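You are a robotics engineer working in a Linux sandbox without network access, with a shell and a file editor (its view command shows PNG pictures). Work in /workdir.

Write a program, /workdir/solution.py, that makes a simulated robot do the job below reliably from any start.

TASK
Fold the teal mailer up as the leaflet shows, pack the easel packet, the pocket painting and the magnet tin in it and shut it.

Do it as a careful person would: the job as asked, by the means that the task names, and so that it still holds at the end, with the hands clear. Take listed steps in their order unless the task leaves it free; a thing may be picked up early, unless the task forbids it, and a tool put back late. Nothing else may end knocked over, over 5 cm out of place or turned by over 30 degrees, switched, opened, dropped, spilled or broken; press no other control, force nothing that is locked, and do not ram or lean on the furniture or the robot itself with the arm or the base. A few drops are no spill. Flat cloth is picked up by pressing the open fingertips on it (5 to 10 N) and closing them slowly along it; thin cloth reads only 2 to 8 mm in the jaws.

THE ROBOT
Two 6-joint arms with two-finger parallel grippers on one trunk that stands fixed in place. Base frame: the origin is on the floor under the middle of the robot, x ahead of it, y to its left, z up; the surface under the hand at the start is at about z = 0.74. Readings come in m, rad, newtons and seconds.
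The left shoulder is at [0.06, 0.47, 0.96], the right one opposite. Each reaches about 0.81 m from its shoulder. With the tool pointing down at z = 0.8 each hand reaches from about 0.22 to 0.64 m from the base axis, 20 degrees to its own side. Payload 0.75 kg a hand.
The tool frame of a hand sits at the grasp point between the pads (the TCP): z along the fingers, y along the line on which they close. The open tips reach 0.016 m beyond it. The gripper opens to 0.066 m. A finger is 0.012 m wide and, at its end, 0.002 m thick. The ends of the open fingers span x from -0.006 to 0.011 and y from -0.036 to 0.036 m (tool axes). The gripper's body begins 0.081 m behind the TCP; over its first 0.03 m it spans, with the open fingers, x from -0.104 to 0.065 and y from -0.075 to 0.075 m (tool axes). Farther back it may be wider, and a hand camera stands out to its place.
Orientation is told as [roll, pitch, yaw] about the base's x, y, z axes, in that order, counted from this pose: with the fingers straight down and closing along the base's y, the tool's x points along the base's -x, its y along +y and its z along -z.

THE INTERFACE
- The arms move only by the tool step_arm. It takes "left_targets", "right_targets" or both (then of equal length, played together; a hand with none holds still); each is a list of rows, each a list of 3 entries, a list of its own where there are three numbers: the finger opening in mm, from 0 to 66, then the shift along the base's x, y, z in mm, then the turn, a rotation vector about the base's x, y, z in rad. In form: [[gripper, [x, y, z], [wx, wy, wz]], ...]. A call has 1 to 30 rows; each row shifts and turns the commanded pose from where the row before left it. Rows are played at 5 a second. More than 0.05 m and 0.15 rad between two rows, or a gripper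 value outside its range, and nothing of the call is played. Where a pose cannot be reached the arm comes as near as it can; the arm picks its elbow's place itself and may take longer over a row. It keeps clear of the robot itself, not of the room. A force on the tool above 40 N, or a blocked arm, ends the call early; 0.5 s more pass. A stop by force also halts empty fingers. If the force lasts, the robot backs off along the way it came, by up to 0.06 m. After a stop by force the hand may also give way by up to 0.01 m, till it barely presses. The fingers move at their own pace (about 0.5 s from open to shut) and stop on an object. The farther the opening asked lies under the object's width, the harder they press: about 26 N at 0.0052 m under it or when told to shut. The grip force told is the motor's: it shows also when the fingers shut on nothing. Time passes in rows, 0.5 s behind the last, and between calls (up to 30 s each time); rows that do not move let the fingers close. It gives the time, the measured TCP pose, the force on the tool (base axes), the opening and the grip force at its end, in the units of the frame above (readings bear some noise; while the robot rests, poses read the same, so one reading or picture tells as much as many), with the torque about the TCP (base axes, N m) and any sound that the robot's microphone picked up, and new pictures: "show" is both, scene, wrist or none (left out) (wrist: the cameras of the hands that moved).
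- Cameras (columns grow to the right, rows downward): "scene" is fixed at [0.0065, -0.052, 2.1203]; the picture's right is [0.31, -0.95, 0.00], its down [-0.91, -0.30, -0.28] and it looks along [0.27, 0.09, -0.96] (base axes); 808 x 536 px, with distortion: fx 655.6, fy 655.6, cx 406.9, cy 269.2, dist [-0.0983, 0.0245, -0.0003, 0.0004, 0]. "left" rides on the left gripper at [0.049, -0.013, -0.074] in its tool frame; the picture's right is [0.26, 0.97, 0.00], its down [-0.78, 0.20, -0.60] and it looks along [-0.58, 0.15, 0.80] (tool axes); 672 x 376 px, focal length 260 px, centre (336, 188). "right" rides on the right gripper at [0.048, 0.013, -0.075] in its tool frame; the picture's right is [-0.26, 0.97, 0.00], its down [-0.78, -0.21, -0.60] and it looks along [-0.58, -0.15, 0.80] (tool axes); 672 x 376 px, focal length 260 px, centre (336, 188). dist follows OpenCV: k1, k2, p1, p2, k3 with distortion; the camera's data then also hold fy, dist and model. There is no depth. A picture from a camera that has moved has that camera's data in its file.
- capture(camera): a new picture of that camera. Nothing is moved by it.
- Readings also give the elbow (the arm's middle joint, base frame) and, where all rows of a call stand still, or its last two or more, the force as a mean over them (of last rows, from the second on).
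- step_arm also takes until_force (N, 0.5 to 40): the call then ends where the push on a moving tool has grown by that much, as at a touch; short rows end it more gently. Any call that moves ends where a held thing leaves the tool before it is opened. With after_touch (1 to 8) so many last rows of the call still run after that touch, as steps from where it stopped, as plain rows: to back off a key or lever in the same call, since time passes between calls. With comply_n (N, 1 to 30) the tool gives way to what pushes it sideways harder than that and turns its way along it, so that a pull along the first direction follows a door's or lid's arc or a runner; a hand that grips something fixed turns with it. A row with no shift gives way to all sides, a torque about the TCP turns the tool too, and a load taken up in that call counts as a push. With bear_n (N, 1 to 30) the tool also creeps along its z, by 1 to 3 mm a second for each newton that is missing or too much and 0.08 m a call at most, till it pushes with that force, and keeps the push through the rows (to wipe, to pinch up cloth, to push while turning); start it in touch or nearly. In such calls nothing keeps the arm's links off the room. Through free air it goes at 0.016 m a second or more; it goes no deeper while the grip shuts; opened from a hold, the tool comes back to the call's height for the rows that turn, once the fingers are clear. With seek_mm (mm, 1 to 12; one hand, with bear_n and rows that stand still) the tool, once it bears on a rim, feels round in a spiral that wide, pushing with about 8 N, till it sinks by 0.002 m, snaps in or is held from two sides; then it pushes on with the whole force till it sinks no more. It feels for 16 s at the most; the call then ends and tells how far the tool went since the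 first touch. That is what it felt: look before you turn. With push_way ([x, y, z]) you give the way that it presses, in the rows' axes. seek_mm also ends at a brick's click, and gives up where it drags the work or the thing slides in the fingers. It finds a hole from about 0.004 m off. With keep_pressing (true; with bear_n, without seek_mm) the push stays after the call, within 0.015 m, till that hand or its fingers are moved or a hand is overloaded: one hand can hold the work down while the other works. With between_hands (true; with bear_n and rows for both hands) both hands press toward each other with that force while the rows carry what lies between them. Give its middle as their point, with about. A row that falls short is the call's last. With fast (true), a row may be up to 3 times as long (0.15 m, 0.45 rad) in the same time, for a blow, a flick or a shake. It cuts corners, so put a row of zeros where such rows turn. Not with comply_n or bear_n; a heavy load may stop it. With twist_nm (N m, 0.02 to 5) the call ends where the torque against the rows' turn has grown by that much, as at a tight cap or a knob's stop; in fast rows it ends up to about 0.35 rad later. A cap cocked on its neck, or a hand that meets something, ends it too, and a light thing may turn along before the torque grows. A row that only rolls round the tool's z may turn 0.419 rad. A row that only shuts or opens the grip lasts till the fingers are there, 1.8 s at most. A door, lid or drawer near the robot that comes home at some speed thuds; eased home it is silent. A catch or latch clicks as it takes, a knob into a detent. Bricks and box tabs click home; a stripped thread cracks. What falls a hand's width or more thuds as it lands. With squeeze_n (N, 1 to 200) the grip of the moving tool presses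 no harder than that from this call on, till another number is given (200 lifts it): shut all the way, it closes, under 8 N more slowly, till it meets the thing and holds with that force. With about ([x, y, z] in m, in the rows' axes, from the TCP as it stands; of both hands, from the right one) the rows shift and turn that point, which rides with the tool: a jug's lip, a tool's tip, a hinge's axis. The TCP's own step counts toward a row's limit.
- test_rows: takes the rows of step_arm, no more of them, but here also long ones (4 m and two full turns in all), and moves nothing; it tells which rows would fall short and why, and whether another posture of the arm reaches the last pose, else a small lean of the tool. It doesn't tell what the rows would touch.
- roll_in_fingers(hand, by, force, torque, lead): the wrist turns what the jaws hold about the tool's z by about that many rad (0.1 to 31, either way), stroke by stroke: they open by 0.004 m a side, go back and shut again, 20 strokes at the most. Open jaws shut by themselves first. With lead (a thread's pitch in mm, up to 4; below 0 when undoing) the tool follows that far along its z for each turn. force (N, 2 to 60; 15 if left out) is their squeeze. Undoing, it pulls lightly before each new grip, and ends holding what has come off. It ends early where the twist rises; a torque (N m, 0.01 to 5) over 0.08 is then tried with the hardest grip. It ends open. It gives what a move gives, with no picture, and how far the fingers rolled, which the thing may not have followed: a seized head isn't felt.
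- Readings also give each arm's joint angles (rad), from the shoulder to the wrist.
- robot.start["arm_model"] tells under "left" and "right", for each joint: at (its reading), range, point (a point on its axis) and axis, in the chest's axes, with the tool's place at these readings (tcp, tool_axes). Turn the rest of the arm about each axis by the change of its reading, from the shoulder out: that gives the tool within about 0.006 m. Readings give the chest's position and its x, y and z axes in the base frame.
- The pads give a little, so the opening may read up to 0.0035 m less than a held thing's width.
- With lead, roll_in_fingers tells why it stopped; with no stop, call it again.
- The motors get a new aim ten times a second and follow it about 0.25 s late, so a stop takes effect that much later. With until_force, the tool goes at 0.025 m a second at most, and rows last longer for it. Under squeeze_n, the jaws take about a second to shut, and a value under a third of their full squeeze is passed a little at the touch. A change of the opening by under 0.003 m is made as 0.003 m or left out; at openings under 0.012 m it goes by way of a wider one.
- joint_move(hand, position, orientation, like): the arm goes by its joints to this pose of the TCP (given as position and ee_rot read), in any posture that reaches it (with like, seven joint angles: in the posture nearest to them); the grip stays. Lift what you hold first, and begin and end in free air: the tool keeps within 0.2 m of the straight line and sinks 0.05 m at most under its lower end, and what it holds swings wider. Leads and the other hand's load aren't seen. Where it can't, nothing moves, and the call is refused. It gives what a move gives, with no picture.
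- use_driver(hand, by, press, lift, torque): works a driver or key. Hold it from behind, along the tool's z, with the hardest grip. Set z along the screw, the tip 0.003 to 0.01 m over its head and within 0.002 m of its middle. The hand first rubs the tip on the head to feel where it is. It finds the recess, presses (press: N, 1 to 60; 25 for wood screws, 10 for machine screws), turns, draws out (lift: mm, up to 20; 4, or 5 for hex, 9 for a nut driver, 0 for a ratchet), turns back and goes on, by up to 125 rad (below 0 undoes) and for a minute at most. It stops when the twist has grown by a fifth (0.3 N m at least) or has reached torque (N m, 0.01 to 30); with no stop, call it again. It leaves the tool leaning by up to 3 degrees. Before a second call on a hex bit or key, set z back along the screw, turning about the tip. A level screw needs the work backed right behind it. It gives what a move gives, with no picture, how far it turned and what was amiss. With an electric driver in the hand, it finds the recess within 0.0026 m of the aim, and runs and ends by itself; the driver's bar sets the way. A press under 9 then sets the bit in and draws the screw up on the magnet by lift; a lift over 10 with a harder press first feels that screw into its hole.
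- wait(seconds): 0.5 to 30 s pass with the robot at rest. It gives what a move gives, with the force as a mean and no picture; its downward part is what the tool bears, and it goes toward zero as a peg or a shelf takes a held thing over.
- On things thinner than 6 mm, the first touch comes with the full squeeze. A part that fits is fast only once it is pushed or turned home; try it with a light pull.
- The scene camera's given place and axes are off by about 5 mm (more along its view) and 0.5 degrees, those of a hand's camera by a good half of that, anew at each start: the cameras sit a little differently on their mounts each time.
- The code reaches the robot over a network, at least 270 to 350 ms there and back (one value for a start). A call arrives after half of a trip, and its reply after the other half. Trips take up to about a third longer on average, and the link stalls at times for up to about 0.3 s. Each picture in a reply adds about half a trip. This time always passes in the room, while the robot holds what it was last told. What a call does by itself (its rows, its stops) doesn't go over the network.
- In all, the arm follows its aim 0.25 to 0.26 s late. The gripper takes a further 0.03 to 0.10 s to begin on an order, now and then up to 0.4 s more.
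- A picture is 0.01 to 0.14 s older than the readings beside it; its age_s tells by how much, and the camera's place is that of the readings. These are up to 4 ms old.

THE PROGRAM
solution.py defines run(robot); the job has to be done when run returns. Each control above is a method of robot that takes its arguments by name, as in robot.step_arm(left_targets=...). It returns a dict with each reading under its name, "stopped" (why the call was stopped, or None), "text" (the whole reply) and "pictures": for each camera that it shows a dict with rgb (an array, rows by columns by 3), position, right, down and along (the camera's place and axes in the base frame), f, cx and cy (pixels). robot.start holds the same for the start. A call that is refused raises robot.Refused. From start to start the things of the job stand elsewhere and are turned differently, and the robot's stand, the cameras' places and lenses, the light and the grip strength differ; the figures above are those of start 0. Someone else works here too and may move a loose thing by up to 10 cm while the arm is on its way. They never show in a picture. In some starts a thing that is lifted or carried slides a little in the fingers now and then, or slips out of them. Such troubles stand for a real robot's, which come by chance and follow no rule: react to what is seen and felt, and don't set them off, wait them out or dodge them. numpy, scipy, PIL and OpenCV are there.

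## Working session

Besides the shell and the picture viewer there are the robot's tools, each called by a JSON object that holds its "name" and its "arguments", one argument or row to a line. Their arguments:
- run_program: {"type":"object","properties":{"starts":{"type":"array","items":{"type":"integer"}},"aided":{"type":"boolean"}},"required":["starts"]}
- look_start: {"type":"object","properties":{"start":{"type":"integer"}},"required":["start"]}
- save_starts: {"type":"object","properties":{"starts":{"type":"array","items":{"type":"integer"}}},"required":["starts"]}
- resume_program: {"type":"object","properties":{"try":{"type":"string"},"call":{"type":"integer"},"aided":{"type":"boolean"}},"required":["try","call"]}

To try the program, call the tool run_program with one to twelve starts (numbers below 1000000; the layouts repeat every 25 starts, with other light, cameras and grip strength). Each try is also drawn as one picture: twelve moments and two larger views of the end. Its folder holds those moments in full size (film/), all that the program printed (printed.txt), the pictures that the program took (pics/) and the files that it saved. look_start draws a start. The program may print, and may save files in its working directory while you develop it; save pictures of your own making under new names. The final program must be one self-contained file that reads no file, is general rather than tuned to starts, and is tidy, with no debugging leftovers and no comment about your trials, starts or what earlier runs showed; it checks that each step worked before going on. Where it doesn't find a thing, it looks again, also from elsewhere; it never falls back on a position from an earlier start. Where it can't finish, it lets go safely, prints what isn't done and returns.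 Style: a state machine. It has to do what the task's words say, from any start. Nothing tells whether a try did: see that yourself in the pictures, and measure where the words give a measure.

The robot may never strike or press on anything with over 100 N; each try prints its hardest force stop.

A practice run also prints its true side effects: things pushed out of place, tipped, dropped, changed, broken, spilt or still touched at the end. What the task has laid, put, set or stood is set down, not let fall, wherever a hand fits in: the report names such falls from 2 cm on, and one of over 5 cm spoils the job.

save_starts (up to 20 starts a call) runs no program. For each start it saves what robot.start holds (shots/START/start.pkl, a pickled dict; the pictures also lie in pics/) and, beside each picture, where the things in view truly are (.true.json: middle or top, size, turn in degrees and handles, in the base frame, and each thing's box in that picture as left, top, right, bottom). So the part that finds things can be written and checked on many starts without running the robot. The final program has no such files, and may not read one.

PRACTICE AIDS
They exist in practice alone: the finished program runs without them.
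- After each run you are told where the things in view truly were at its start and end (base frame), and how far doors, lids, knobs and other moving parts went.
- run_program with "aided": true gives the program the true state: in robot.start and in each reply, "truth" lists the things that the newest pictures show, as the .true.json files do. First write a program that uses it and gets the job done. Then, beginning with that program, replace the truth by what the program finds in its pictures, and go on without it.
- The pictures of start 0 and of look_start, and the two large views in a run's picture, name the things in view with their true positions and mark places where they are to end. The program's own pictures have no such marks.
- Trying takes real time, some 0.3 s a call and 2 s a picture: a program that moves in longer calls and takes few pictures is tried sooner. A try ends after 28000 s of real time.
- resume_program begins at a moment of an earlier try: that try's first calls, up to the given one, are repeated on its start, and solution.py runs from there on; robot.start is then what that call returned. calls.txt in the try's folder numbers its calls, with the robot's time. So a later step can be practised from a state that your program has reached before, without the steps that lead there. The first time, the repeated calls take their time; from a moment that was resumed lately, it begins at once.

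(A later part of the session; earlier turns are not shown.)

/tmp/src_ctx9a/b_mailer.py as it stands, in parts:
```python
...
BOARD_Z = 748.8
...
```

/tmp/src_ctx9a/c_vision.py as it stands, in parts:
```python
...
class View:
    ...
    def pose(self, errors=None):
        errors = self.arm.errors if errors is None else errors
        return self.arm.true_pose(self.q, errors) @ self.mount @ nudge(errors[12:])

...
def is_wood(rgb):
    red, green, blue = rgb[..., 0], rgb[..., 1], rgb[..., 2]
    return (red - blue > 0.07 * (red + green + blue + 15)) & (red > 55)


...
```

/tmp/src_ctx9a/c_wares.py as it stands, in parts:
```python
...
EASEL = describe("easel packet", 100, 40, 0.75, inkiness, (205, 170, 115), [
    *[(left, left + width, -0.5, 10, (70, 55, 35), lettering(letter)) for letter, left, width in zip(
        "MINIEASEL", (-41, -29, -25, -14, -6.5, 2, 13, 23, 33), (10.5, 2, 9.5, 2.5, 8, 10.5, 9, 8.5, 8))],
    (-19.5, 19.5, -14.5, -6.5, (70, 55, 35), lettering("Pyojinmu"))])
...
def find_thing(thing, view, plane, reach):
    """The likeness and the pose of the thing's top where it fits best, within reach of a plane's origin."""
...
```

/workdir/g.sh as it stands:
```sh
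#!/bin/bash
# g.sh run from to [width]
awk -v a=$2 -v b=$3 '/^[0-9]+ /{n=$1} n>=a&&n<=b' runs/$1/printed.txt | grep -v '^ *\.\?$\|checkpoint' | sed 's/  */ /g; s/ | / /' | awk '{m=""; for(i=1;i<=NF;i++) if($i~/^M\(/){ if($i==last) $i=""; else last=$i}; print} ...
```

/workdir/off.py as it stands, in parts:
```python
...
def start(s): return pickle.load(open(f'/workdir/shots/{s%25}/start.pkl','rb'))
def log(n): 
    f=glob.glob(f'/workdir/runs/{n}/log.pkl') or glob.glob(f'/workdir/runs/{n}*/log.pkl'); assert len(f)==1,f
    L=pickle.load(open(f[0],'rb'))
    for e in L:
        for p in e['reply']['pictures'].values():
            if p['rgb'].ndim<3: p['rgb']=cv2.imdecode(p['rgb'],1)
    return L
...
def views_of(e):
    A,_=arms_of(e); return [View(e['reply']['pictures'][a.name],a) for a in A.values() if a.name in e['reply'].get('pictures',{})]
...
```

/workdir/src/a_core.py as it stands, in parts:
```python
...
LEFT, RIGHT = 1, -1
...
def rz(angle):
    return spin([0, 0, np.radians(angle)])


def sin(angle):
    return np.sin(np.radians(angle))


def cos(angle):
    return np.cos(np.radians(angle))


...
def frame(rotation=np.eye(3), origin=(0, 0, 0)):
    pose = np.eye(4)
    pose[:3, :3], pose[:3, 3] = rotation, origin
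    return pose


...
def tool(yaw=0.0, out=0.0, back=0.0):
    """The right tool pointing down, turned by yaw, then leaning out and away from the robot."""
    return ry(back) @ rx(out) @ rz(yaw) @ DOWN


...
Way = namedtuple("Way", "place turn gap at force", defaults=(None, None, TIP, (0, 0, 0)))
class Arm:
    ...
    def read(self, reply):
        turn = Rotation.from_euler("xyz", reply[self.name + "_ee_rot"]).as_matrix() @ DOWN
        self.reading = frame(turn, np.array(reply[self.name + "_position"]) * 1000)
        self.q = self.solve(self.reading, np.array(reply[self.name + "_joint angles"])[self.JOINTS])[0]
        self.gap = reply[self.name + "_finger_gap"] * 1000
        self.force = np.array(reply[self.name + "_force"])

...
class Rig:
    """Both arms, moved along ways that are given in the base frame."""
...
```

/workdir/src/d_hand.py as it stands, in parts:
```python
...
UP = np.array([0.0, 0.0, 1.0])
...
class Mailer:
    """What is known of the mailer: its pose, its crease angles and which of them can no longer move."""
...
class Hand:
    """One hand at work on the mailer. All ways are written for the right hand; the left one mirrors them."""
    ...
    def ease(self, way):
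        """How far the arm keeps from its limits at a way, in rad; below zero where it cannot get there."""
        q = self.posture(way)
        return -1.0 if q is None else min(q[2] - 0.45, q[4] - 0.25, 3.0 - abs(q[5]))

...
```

```bash
cd /workdir && cat > t17.py <<'EOF'
exec(open('off.py').read())
class R: start=start(0)
rig=Rig(R); m=Mailer(); m.pose=frame(origin=(0,0,BOARD_Z)); h=Hand(rig,m,RIGHT)
print(h.arm.points[:2])
for name,opts in dict(l0=[(0,0)],l13=[(0,13)],l20=[(0,0),(0,20),(0,-20)],l35=[(0,l) for l in (0,20,-20,35,-35)],tilt=[(t,l) for l in (0,20,-20,35,-35) for t in (0,12,-12)]).items():
    res=[]
    for yaw in range(0,180,15):
        best=0
        for r in range(500,760,10):
            p=np.array([60+r*cos(35),-470+r*sin(35),3])
            e=max(min(h.ease(Way(p+z*UP,rz(yaw+t)@tool(0,o,l))) for z in (0,70)) for t in (0,180) for o,l in opts)
            if e>0.05: best=r
            else: break
        res.append(best)
    print(name,res)
EOF
python t17.py; ./g.sh 057_start16 176 200 200 | grep -v " find "; ./g.sh 057_start10 350 420 150 | grep -v "find_things\|back_off" | head -70
```

```text
[[  60.  -470.   912.1]
 [  60.  -470.   960.1]]
l0 [590, 590, 590, 590, 590, 590, 590, 590, 590, 590, 590, 590]
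l13 [630, 640, 540, 640, 640, 630, 620, 610, 590, 600, 610, 620]
l20 [650, 660, 660, 660, 660, 650, 630, 610, 590, 600, 620, 640]
l35 [680, 700, 700, 710, 690, 670, 650, 610, 590, 600, 620, 660]
tilt [710, 710, 700, 710, 710, 700, 680, 660, 640, 640, 670, 690]
176 hold l(-5,28,21) e(-1,3,-2) F(1,0,2) g59.6 M(353,-10)y0 
177 l(-5,28,5) e(-1,3,2) F(-3,2,23) g59.2 M(353,-11)y0 
178 lift_side r(-22,-217,89) e(-2,-2,-1) F(-4,-3,0) g66.1 
 see (366,-10)y0 
179 r(-1,-228,20) e(-1,-3,1) F(-2,-1,10) g30.1 
180 r(0,-228,20) e(0,-2,16) F(-2,-1,6) g29.9  ['stopped in row 4 (right hand): the force on the tool passed its limit at 50 N (the readings are from after the stop); the commanded pose is now the meas
181 l(-8,29,5) e(0,0,0) F(-1,1,1) g59.4 
182 r(0,-228,20) e(0,0,0) F(-2,0,1) g29.7 M(353,-11)y1 
183 l(-8,29,5) e(0,2,2) F(-7,9,24) g59.6 M(353,-11)y0 
Trouble in the step 'raise the right side wall': a move ended early: stopped in row 4 (right hand): the force on the tool passed its limit at 50 N (the readings are from after the stop); the commanded
184 back_off l(-7,27,5) e(0,1,2) F(-3,6,8) g59.6 M(354,-12)y1 
185 l(-6,26,5) e(1,-1,2) F(-4,5,6) g59.8 
186 l(-8,41,61) e(-1,0,-2) F(5,-5,-2) g59.6 
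187 l(-9,40,124) e(-1,0,-1) F(-1,0,-3) g59.6 
188 r(1,-228,21) e(0,0,1) F(0,0,0) g30.1 
189 r(1,-228,21) e(0,0,1) F(-1,0,1) g30.1 
190 r(-1,-240,80) e(-1,1,1) F(0,1,-4) g30.1 
191 r(-1,-240,127) e(0,0,2) F(0,0,-3) g30.1 
192 look_over l(-62,175,201) e(-2,0,1) F(4,-3,0) g65.5 r(-59,-175,201) e(1,0,1) F(0,0,-2) g66.1 
 see (366,-11)y1 RO=-1 RI=1 
193 find_things l(70,309,225) e(1,0,-1) F(-4,2,-2) g65.5 r(60,-291,224) e(1,-1,-2) F(-6,-1,-2) g66.1 
194 pick r(41,-260,71) e(1,-1,-2) F(2,0,2) g66.1 
195 r(39,-259,27) e(1,-2,-1) F(1,0,2) g66.1 
196 r(38,-259,4) e(0,-1,1) F(-1,-1,9) g65.7 
197 r(39,-256,4) e(1,1,1) F(1,0,10) g39.4 M(359,-12)y-1 B=42 
198 r(38,-256,30) e(0,2,1) F(0,1,-3) g39.4 M(359,-13)y-1 
199 set_down r(157,-244,4) e(-4,-2,0) F(-9,-4,8) g39.4 
200 r(158,-243,1) e(-3,-2,-2) F(-3,-1,5) g53.3 
350 r(-23,-261,29) e(0,0,0) F(2,2,-2) g38.9 M(367,-7)y3 
351 r(-28,-258,26) e(-3,-3,-4) F(0,0,2) g38.9 
352 l(-43,179,138) e(2,-1,-2) F(-1,1,0) g64.3 
 see (372,-8)y2 
353 r(-1,0,90) e(-1,0,-2) F(-4,-7,0) g38.9 M(423,111)y-20 
 find easel 0.72 (365,1,97) y95 [(367,-4,87) y92 t17]
354 set_down r(8,-11,42) e(3,-2,2) F(-2,-1,7) g38.9 
355 r(8,-11,42) e(3,-2,2) F(-1,-1,-1) g52.8 
356 r(8,-11,91) e(0,0,-1) F(0,0,-3) g52.8 
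357 lies_inside r(-14,1,104) e(1,1,-1) F(0,1,-3) g65.8 
 find easel 0.48 (375,-13,43) y100 [(375,-13,42) y106 t43]
358 r(-48,-191,121) e(2,-1,1) F(2,4,0) g65.8 
359 r(-45,-180,141) e(0,0,1) F(-2,0,-2) g65.8 
Trouble in the step 'pack the magnet tin, the pocket painting and the easel packet': the easel packet does not lie in the mailer.
361 l(-43,178,138) e(2,-2,-2) F(-1,0,1) g64.3 
362 l(-42,176,137) e(1,-2,-1) F(-2,1,1) g64.3 
363 r(-44,-179,142) e(1,1,2) F(-3,0,-1) g65.8 
364 r(-44,-179,142) e(1,1,2) F(-2,-1,-1) g65.8 
365 r(-43,-180,143) e(1,-1,1) F(-2,-2,-2) g65.8 
366 look_over l(-60,173,200) e(0,-2,0) F(-1,0,-3) g64.3 r(-59,-173,200) e(1,2,0) F(-1,-1,-2) g65.8 
 see (427,111)y-20 Lid=-2 
-- pack_things
367 - l(-161,52,134) e(-2,-1,-1) F(3,-3,-1) g64.3 
368 hold_wall r(-46,-181,139) e(-1,-1,-1) F(-3,-5,0) g65.8 
 see (428,111)y-20 misfit 0.17
369 r(-48,-85,92) e(2,0,0) F(-3,-11,1) g39.8 
370 r(-2,-86,53) e(4,-1,-2) F(0,-1,2) g39.8 
371 r(-2,-86,53) e(4,-1,-2) F(0,-2,2) g8.6 
372 r(-2,-86,53) e(4,-1,-2) F(0,-3,3) g8.6 
373 - r(-1,-219,53) e(0,0,-2) F(2,5,-3) g8.6 M(351,-9)y0 
374 leave_wall r(-6,-86,53) e(0,0,-2) F(1,5,-4) g8.6 
375 r(-6,-86,52) e(0,-1,-3) F(-1,-2,1) g39.6 M(351,-10)y0 
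376 r(-48,-85,91) e(2,0,-1) F(1,4,-3) g39.6 
377 r(-43,-178,142) e(2,2,2) F(0,0,-4) g65.8 
 see (354,-10)y1 
378 - r(-35,-60,107) e(0,0,-3) F(-1,-5,0) g65.8 
379 lies_inside r(-15,-1,101) e(0,-1,-4) F(-3,-7,0) g65.8 
 find easel 0.59 (298,37,43) y90 [(364,-143,8) y147 t0]
380 r(-48,-191,120) e(2,-1,0) F(1,4,-1) g65.8 
381 r(-43,-179,140) e(2,1,0) F(-1,0,-2) g65.8 
 find easel 0.45 (713,198,8) y6 [(364,-143,8) y147 t0]
 find easel 0.56 (711,-241,8) y-1 [(364,-143,8) y147 t0]
383 l(1,442,189) e(0,2,-2) F(5,-1,2) g64.3 r(-5,-420,189) e(3,0,-2) F(4,0,0) g65.8 
 find easel 0.53 (351,415,8) y-178 [(364,-143,8) y147 t0]
 find easel 0.65 (344,-411,8) y-180 [(364,-143,8) y147 t0]
384 l(151,388,187) e(1,0,-4) F(-5,2,-1) g64.3 r(145,-372,190) e(3,0,-2) F(-6,-1,-1) g65.8 
 find easel 0.41 (536,415,8) y-178 [(364,-143,8) y147 t0]
 find easel 0.60 (476,-408,8) y-179 [(364,-143,8) y147 t0]
385 l(51,272,200) e(2,2,-1) F(4,-4,0) g64.3 r(46,-251,200) e(2,-1,-1) F(5,3,0) g65.8 
 find easel 0.42 (373,73,8) y-90 [(364,-143,8) y147 t0]
 find easel 0.93 (368,-145,8) y147 [(364,-143,8) y147 t0]
386 - l(-44,180,140) e(1,0,0) F(3,-4,-1) g64.3 
387 pick r(15,-135,70) e(3,0,-3) F(-3,-5,1) g65.8 M(357,-13)y4 TILT1 RT=87 RW=-2 Lid=-2 
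 find easel 0.95 (368,-149,8) y150 [(365,-147,8) y150 t0]
388 r(15,-141,26) e(3,-2,-2) F(-1,-1,5) g65.3 M(359,-8)y5 
 find easel 0.95 (368,-150,8) y150 [(365,-148,8) y150 t0]
389 r(15,-142,1) e(3,-3,-2) F(1,0,5) g65.5 M(360,1)y5 
390 r(15,-142,1) e(3,-3,-2) F(-1,1,8) g38.9 
391 r(14,-141,27) e(2,-2,-2) F(-1,0,-3) g38.9 
 find easel 0.95 (367,-150,34) y150 [(364,-148,34) y150 t0]
392 pack r(3,-302,24) e(3,-2,-3) F(4,2,-3) g38.9 
393 r(-24,-257,25) e(1,-2,-2) F(1,0,1) g38.9 
394 l(-46,180,140) e(-1,0,0) F(2,-3,-1) g64.3 
 see (364,1)y5 
395 r(1,-1,91) e(1,-1,-1) F(-4,-6,1) g38.9 
 find easel 0.94 (359,2,97) y95 [(358,4,97) y95 t17]
396 set_down r(8,-4,42) e(2,-2,2) F(-1,-2,6) g38.9 
397 r(11,-4,45) e(5,-2,4) F(0,-2,2) g52.6 
398 r(11,-5,92) e(0,0,-2) F(0,1,-3) g52.8 
399 lies_inside r(-16,0,101) e(-1,0,-4) F(4,8,-2) g65.8 
```

```bash
cd /workdir && ./g.sh 057_start16 16 24 150 | grep -v "magnet\|pocket"; python - <<'EOF'
import pickle,numpy as np
for run,name,a in (('057_start16','easel packet',0),('057_start10','easel packet',340)):
    L=pickle.load(open(f'/workdir/runs/{run}/log.pkl','rb')); last=None
    for e in L:
        for t in e['reply'].get('truth',[]):
            if t['name']==name and a<=e['n']<=a+200*(a==0)+14:
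                c=(np.array(t['centre'])*1000-[0,0,748.8]).round()
                if last is None or abs(c-last).max()>1: print(run,e['n'],c,t['yaw'],t['tilt'])
                last=c
EOF
./g.sh 057_start10 343 351 150; cat pv.py; ls runs/057_start10/film
```

```text
16 r(328,-301,945) e(0,0,1) F(5,3,0) g66.1 M(329,125)y0 
cal 12 miss 3.5 (339,127)
-- clear_space
17 find_things l(-57,175,227) e(1,2,1) F(2,-1,-1) g66.1 r(-60,-430,227) e(1,-3,1) F(4,2,1) g66.1 
 find easel 0.61 (469,449,8) y-172 [(388,-221,8) y141 t0]
 find easel 0.69 (402,-223,8) y140 [(388,-221,8) y141 t0]
18 l(92,173,227) e(1,1,1) F(-5,2,-2) g66.1 r(90,-430,225) e(1,-2,-1) F(-4,-2,-2) g66.1 
 find easel 0.73 (514,440,8) y0 [(388,-221,8) y141 t0]
 find easel 0.70 (405,-221,8) y139 [(388,-221,8) y141 t0]
19 l(14,303,191) e(2,0,0) F(4,-1,0) g66.1 r(8,-557,192) e(1,0,1) F(5,2,1) g66.1 
 find easel 0.51 (462,443,8) y-89 [(388,-221,8) y141 t0]
 find easel 0.74 (472,-292,8) y-179 [(388,-221,8) y141 t0]
20 l(163,256,191) e(1,3,0) F(-6,2,-1) g66.1 r(156,-508,190) e(-2,0,-1) F(-6,-2,-2) g66.1 
 find easel 0.59 (555,321,8) y-35 [(388,-221,8) y141 t0]
 find easel 0.75 (512,-288,8) y-180 [(388,-221,8) y141 t0]
-- fold_back_ears
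21 - r(-67,-155,133) e(-2,0,-2) F(-2,-5,-1) g66.1 
 see (339,127)y-0 
22 hold r(89,-50,22) e(1,0,-1) F(0,0,1) g50.0 
23 r(89,-49,7) e(1,1,4) F(-3,-4,18) g50.0 
24 lift_back_ear l(56,165,95) e(1,0,0) F(6,-2,-1) g66.1 
 see (338,126)y0 
057_start16 1 [ 388. -221.    8.] 141.0 0
057_start16 46 [ 388. -261.    8.] 171.0 0
057_start16 109 [ 395. -266.    8.] 172.0 0
057_start16 171 [ 395. -268.    8.] 174.0 0
057_start16 198 [ 396. -267.   35.] 179.0 1
057_start16 199 [ 514. -253.    8.] 175.0 1
057_start10 340 [ 397. -346.    8.] -47.0 0
057_start10 348 [ 399. -346.   37.] -47.0 0
057_start10 349 [ 383. -349.   37.] -48.0 0
057_start10 350 [ 355. -266.   26.] 119.0 17
057_start10 351 [ 351. -263.   22.] 107.0 17
057_start10 353 [367.  -4.  87.] 92.0 17
057_start10 354 [375. -13.  42.] 106.0 43
343 l(-46,179,137) e(-1,-1,-3) F(-4,4,0) g64.3 M(367,-7)y3 
344 pick r(15,-338,71) e(-1,2,-2) F(-4,-1,1) g65.8 
 find easel 0.94 (401,-347,8) y-47 [(397,-346,8) y-47 t0]
345 r(11,-340,25) e(-4,-1,-3) F(1,1,2) g65.8 
 find easel 0.94 (401,-347,8) y-48 [(397,-346,8) y-47 t0]
346 r(12,-340,1) e(-3,-1,-2) F(0,0,6) g65.5 
347 r(13,-340,0) e(-2,0,-3) F(-2,1,5) g38.9 
348 r(16,-339,30) e(1,0,1) F(0,-1,-2) g38.9 
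 find easel 0.92 (403,-347,37) y-47 [(399,-346,37) y-47 t0]
349 pack r(-1,-341,29) e(-1,-2,0) F(4,2,-3) g38.9 
350 r(-23,-261,29) e(0,0,0) F(2,2,-2) g38.9 
351 r(-28,-258,26) e(-3,-3,-4) F(0,0,2) g38.9 
# pv.py run call[:cam] ... -> v/a.png
import sys,pickle,glob,cv2,numpy as np
f=sorted(glob.glob(f'/workdir/runs/{sys.argv[1]}*/log.pkl'))[0]; L={e['n']:e for e in pickle.load(open(f,'rb'))}
ims=[]
for a in sys.argv[2:]:
    n,*c=a.split(':'); P=L[int(n)]['reply']['pictures']
    for k in P:
        if c and k[0] not in c[0]: continue
        im=P[k]['rgb'].copy(); im=cv2.imdecode(im,1) if im.ndim<3 else im
        if len(c)>1:
            x,y,w=map(int,c[1].split(',')); h=w*376//672; im=im[max(0,y-h//2):y+h//2,max(0,x-w//2):x+w//2]
        im=cv2.resize(im,(672,376),interpolation=cv2.INTER_CUBIC); cv2.putText(im,f'{n} {k}',(5,18),0,.6,(255,0,0),2); ims.append(im)
if len(ims)%2 and len(ims)>1: ims.append(ims[0]*0)
out=ims[0] if len(ims)==1 else np.vstack([np.hstack(ims[i:i+2]) for i in range(0,len(ims),2)])
cv2.imwrite('/workdir/v/a.png',out[...,::-1])
00_0s.png
01_36s.png
02_90s.png
03_131s.png
04_190s.png
05_300s.png
06_427s.png
07_667s.png
08_783s.png
09_920s.png
10_1142s.png
11_1275s.png
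```

```bash
cd /workdir && cat src/c_wares.py; python pv.py 057_start16 17:r 20:r 194:r 178:r; cat t13.py | head -40; cat t14.py
```

```text
# ------------------------------------------------------- finding the things

THICK = 16.0
Thing = namedtuple("Thing", "name length width sure trait points pattern")


def gaudiness(rgb):
    """Thin light lines, green and blue."""
    red, green, blue = np.moveaxis(rgb, -1, 0)
    ground = cv2.morphologyEx(red.copy(), cv2.MORPH_OPEN, np.ones((9, 9), np.uint8))
    pairs = ((red, ground), (green, np.maximum(red, blue)), (blue, np.maximum(red, green)))
    return np.dstack([np.maximum(a - b, 0) / (a + 30) for a, b in pairs])


def pinkness(rgb):
    """Pink, or the white of a glare on it."""
    red, green, blue = rgb[..., :1], rgb[..., 1:2], rgb[..., 2:]
    pink = np.minimum(red - green - 15, 3 * (blue - green) + 25) / (red + 30) * 4
    glare = np.minimum((np.minimum(red, blue) - 185) / 30, (np.minimum(red, blue) - green + 8) / 12)
    return np.clip(np.maximum(pink, glare), 0, 1)


def inkiness(rgb):
    ground = cv2.morphologyEx(np.ascontiguousarray(rgb), cv2.MORPH_CLOSE, np.ones((11, 11), np.uint8))
    return (np.log((ground[..., 0] + 30) / (rgb[..., 0] + 30)) * is_wood(ground))[..., None]


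def soft(image):
    return np.atleast_3d(cv2.GaussianBlur(image, (0, 0), 1.4))


def describe(name, length, width, sure, trait, ground, marks, margin=-1.0):
    """A thing by the look of its top: marks are (left, right, bottom, top, colour, stencil) on a ground colour."""
    face = np.full((240, 240, 3), ground, np.float32)
    for left, right, bottom, top, ink, stencil in marks:
        patch = face[int(120 - 2 * top):int(120 - 2 * bottom), int(120 + 2 * left):int(120 + 2 * right)]
        patch += (ink - patch) * cv2.resize(stencil, patch.shape[1::-1], interpolation=cv2.INTER_AREA)[..., None]
    x, y = np.meshgrid(*[np.arange(-size / 2 - margin, size / 2 + margin + 0.1) for size in (length, width)])
    pattern = soft(trait(sample(cv2.GaussianBlur(face, (0, 0), 1.6), np.dstack([119.5 + 2 * x, 119.5 - 2 * y]))))
    return Thing(name, length, width, sure, trait, np.dstack([x, y, 0 * x]), pattern)


def lettering(text):
    ink = cv2.putText(np.zeros((160, 900), np.uint8), text, (20, 110), cv2.FONT_HERSHEY_SIMPLEX, 4, 1, 16)
    x, y, width, height = cv2.boundingRect(ink)
    return ink[y:y + height, x:x + width].astype(np.float32)


SOLID = np.ones((1, 1), np.float32)
DISC = cv2.circle(np.zeros((201, 201), np.float32), (100, 100), 100, 1, -1)
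TIN = describe("magnet tin", 54, 54, 0.75, pinkness, (150, 150, 150), [(-24, 24, -24, 24, (240, 100, 160), DISC)], 5)
PAINTING = describe("pocket painting", 76, 51, 0.62, gaudiness, (40, 110, 110), [
    (-1, 38, 9, 25.5, (50, 120, 40), SOLID), (-38, -1, -25.5, -9, (35, 65, 130), SOLID), (-38, 38, -9.5, 9.5, (150, 115, 100), SOLID),
    (-38, 38, -7, 7, (30, 33, 42), SOLID), (-38, 38, -2, 2, (170, 155, 40), SOLID)], 5)
EASEL = describe("easel packet", 100, 40, 0.75, inkiness, (205, 170, 115), [
    *[(left, left + width, -0.5, 10, (70, 55, 35), lettering(letter)) for letter, left, width in zip(
        "MINIEASEL", (-41, -29, -25, -14, -6.5, 2, 13, 23, 33), (10.5, 2, 9.5, 2.5, 8, 10.5, 9, 8.5, 8))],
    (-19.5, 19.5, -14.5, -6.5, (70, 55, 35), lettering("Pyojinmu"))])
THINGS = [TIN, PAINTING, EASEL]

FINGER = np.array([(x, y, z) for z, xs, ys in ((17, (-3, 9), (-1, 3)), (-29, (-20, 19), (3, 21)), (-50, (-28, 29), (5, 27)))
                   for x in xs for y in ys], float)


def unhidden(view):
    """The view's picture with a fourth channel that is 1 where the hand's fingers leave it free."""
    free = np.ones(view.rgb.shape[:2], np.float32)
    for flip in (1, -1):
        corners = view.pixels(carry(inverse(view.pose()) @ view.arm.true_pose(view.q), (FINGER + [0, view.gap / 2, 0]) * [1, flip, 1]))
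        cv2.fillConvexPoly(free, cv2.convexHull(corners.astype(np.int32)), 0)
    return np.dstack([view.smooth(), free])


def agreement(product, seen, known, share):
    """A correlation from sums of products and squares, lessened by a wrong contrast or if only a share is in sight."""
    return product / np.sqrt((0.9 * seen + 0.1 * known) * (0.1 * seen + 0.9 * known) + 1e-6) * np.interp(share, [0.25, 0.4, 0.7], [0, 0.8, 1])


def traits_at(thing, view, image, points):
    """The thing's trait on a 1 mm grid of points in the camera's frame, and which of them are in sight."""
    seen = sample(image, view.pixels(points))
    return soft(thing.trait(seen[..., :3])), soft(seen[..., 3])[..., 0] > 0.97


def likeness(thing, view, image, pose):
    """How well the picture fits the thing's top at a pose in the camera's frame."""
    values, free = traits_at(thing, view, image, carry(pose, thing.points))
    if free.mean() < 0.3:
        return 0.0
    a, b = (values[free] - values[free].mean(0) for values in (values, thing.pattern))
    return agreement((a * b).sum(), (a * a).sum(), (b * b).sum(), free.mean())


def find_thing(thing, view, plane, reach):
    """The likeness and the pose of the thing's top where it fits best, within reach of a plane's origin."""
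    image, plane_seen, cells = unhidden(view), inverse(view.pose()) @ plane, int(reach / 2) + 28
    x, y = np.meshgrid(*[np.arange(-2 * cells, 2 * cells + 1.0)] * 2)
    values, free = traits_at(thing, view, image, carry(plane_seen, np.dstack([x, y, 0 * x])))
    free = free[::2, ::2].astype(np.float32)
    values = values[::2, ::2] * free[..., None]
    squares, trials = (values ** 2).sum(2), []

    def total(layer, kernel):
        return cv2.matchTemplate(np.ascontiguousarray(layer), np.ascontiguousarray(kernel), cv2.TM_CCORR)

    x, y = np.meshgrid(*[np.arange(-56.0, 57, 2)] * 2)
    for yaw in range(0, 360, 360 if thing is TIN else 6):
        spots = (np.dstack([x, y, 0 * x]) @ rz(yaw) - thing.points[0, 0])[..., :2]
        shape = (sample(np.ones(thing.pattern.shape[:2], np.float32), spots) > 0.99).astype(np.float32)
        pattern = np.atleast_3d(sample(thing.pattern - thing.pattern.mean((0, 1)), spots)) * shape[..., None]
        count = total(free, shape) + 1e-3
        a = np.array([total(layer, shape) for layer in np.moveaxis(values, 2, 0)])
        b = np.array([total(free, layer) for layer in np.moveaxis(pattern, 2, 0)])
        spread_a = np.maximum(total(squares, shape) - (a * a).sum(0) / count, 0)
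        spread_b = np.maximum(total(free, (pattern ** 2).sum(2)) - (b * b).sum(0) / count, 1)
        product = total(values, pattern) - (a * b).sum(0) / count
        _, best, _, place = cv2.minMaxLoc(agreement(product, spread_a, spread_b, count / shape.sum()))
        trials.append((best, [*(2.0 * (np.array(place) - cells + 28)), yaw]))

    def misfit(trial):
        return -likeness(thing, view, image, plane_seen @ frame(rz(trial[2]), [*trial[:2], 0]))

    fit = min((minimize(misfit, trial, method="Nelder-Mead",
                        options={"initial_simplex": trial + 1.5 * np.eye(4, 3, -1), "xatol": 0.1, "fatol": 0.01})
               for _, trial in sorted(trials)[-3:]), key=lambda result: result.fun)
    return -fit.fun, plane @ frame(rz(fit.x[2]), [*fit.x[:2], 0])
exec(open('off.py').read())
# collect views of things with truth -> /tmp/TV.pkl
out=[]
for run in sorted(glob.glob('runs/056*'))+['runs/051_start20','runs/050_start5']:
    L=log(run[5:]); txt=open(run+'/printed.txt').read().split('\n'); n=0; want={}
    for l in txt:
        if l[:1].isdigit(): n=int(l.split()[0])
        elif l.startswith('   find'): want.setdefault(n,set()).add(l.split()[1][:5])
    off=None
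    for e in L:
        j=arms_of(e)[1]; T={t['name']:t for t in e['reply'].get('truth',[])}
        if off is None and j['pose'] is not None and 'teal mailer' in T: off=j['pose'][:2,3]-np.array(T['teal mailer']['centre'][:2])*1000
        for th in THINGS:
            if th.name[:5] in want.get(e['n'],()) and th.name in T:
                t=T[th.name]; c=np.array(t['centre'])*1000
                for v in views_of(e):
                    if np.linalg.norm(v.pose()[:2,3]-c[:2])<260: out.append((run[5:],e['n'],th.name,v,frame(rz(t['yaw']),[*(c[:2]+off),c[2]+8])))
pickle.dump(out,open('/tmp/TV.pkl','wb')); print(len(out))
ims=[]
for r,n,name,v,P in [o for o in out if o[2]==PAINTING.name and np.linalg.norm(o[3].pose()[:3,3]-o[4][:3,3])<115][::8][:3]:
    sc,Q=find_thing(PAINTING,v,P,10)
    x,y=np.meshgrid(np.arange(-48,48,.33),-np.arange(-32,32,.33)); im=sample(v.rgb,v.pixels(carry(inverse(v.pose())@Q,np.dstack([x,y,0*x])))).copy()
    cv2.rectangle(im,(30,20),(261,174),(255,0,255),1); ims.append(im)
sheet(ims,n=3)
exec(open('off.py').read())
TV=pickle.load(open('/tmp/TV.pkl','rb'))
def gaudiness(rgb):
    red, green, blue = np.moveaxis(rgb, -1, 0)
    ground = cv2.morphologyEx(red.copy(), cv2.MORPH_OPEN, np.ones((9, 9), np.uint8))
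    return np.dstack([np.maximum(a - b, 0) / (a + 30) for a, b in ((red, ground), (green, np.maximum(red, blue)), (blue, np.maximum(red, green)))])
def mk(margin): return describe("pocket painting", 76, 51, 0.68, gaudiness, (40, 110, 110), [
    (-1, 38, 9, 25.5, (50, 120, 40), SOLID), (-38, -1, -25.5, -9, (35, 65, 130), SOLID), (-38, 38, -9.5, 9.5, (150, 115, 100), SOLID),
    (-38, 38, -7, 7, (30, 33, 42), SOLID), (-38, 38, -2, 2, (170, 155, 40), SOLID)],margin)
C=[PAINTING,mk(5)]
P=[o for o in TV if o[2]==PAINTING.name]; R=[]
for r,n,name,v,T in P:
    vis=(sample(unhidden(v),v.pixels(carry(inverse(v.pose())@T,PAINTING.points)))[...,3]>.99).mean()
    if vis<.6: continue
    row=[]
    for th in C:
        sc,Q=find_thing(th,v,frame(origin=T[:3,3]),40); D=inverse(T)@Q; row+=[sc,*D[:2,3],yaw_of(D)]
    R.append(row)
    if min(row[0],row[4])<.7 or max(abs(row[1]),abs(row[5]))>8: print(r[4:],n,round(vis,2),np.round(row,2))
R=np.array(R); print(len(R),np.median(R,0),R.std(0))
F=[]
for r,n,name,v,T in [o for o in TV if o[2]==EASEL.name][::5]:
    F.append([ (lambda s:s[0] if abs(s[1][1,3])>80 or s[1][0,3]>450 else 0)(find_thing(th,v,frame(origin=(550,-150,BOARD_Z+16)),280)) for th in C])
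print(np.sort(F,0)[-4:].T)
```

View /workdir/v/a.png

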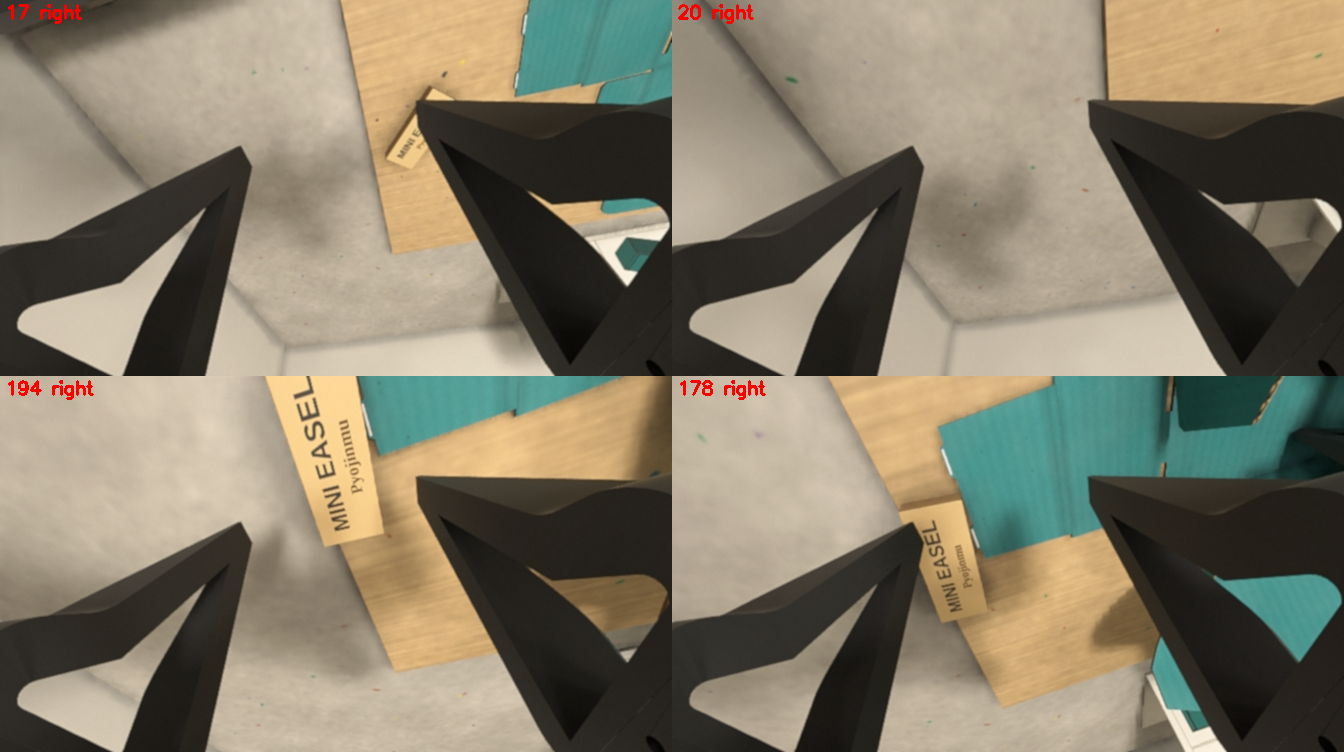

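```bash
cd /workdir && grep -n -A4 "^def is_wood" src/c_vision.py; nproc; cat > t18.py <<'EOF'
exec(open('off.py').read())
from multiprocessing import Pool
cv2.setNumThreads(1)
def mk(w):
    def ink(rgb):
        ground = cv2.morphologyEx(np.ascontiguousarray(rgb), cv2.MORPH_CLOSE, np.ones((11, 11), np.uint8))
        wood=is_wood(ground).astype(np.float32)
        return np.dstack([np.log((ground[..., 0] + 30) / (rgb[..., 0] + 30)) * wood, w*wood])
    return EASEL._replace(trait=ink,pattern=np.dstack([EASEL.pattern[...,0],w+0*EASEL.pattern[...,0]]))
C=[mk(0),mk(.5),mk(1.)]
def one(run):
    out=[]; L=log(run[5:]); txt=open(run+'/printed.txt').read().split('\n'); n=0; want=set()
    for l in txt:
        if l[:1].isdigit(): n=int(l.split()[0])
        elif l.startswith('   find easel'): want.add(n)
    t=None
    for e in L:
        t=next((k for k in e['reply'].get('truth',[]) if k['name']==EASEL.name),t)
        if e['n'] in want and t['tilt']<3:
            c=np.array(t['centre'])*1000
            for v in views_of(e):
                high=v.pose()[2,3]>1000
                row=[]
                for th in C:
                    sc,Q=find_thing(th,v,frame(origin=(500,300*v.arm.side,BOARD_Z+16) if high else c+[0,0,8]),280 if high else 60)
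                    row.append((sc,np.linalg.norm(Q[:2,3]-c[:2])<22))
                out.append((run[9:],e['n'],high,row))
    return out
R=sum(Pool(4).map(one,sorted(glob.glob('runs/05[67]*'))),[])
for i in range(3):
    print('false',np.sort([r[3][i][0] for r in R if not r[3][i][1]])[-8:])
    for h in (0,1): print(' true',h,np.sort([r[3][i][0] for r in R if r[3][i][1] and r[2]==h])[:12],sum(r[3][i][1] and r[2]==h for r in R))
EOF
time python t18.py
```

```text
37:def is_wood(rgb):
38-    red, green, blue = rgb[..., 0], rgb[..., 1], rgb[..., 2]
39-    return (red - blue > 0.07 * (red + green + blue + 15)) & (red > 55)
40-
41-
2
false [0.73 0.73 0.73 0.73 0.74 0.74 0.74 0.75]
 true 0 [0.66 0.88 0.9  0.91 0.92 0.92 0.92 0.92 0.92 0.92 0.93 0.93] 113
 true 1 [0.66 0.69 0.7  0.73 0.74 0.74 0.74 0.75 0.75 0.75 0.75 0.75] 96
false [0.6  0.62 0.63 0.63 0.64 0.65 0.66 0.73]
 true 0 [0.66 0.88 0.9  0.91 0.92 0.92 0.92 0.92 0.92 0.92 0.93 0.93] 113
 true 1 [0.66 0.69 0.7  0.73 0.74 0.74 0.74 0.75 0.75 0.75 0.75 0.75] 96
false [0.6  0.62 0.63 0.63 0.64 0.65 0.66 0.73]
 true 0 [0.66 0.88 0.9  0.91 0.92 0.92 0.92 0.92 0.92 0.92 0.93 0.93] 113
 true 1 [0.66 0.69 0.7  0.73 0.74 0.74 0.74 0.75 0.75 0.75 0.75 0.75] 96
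real	9m20.790s
user	17m28.179s
sys	0m5.084s
```

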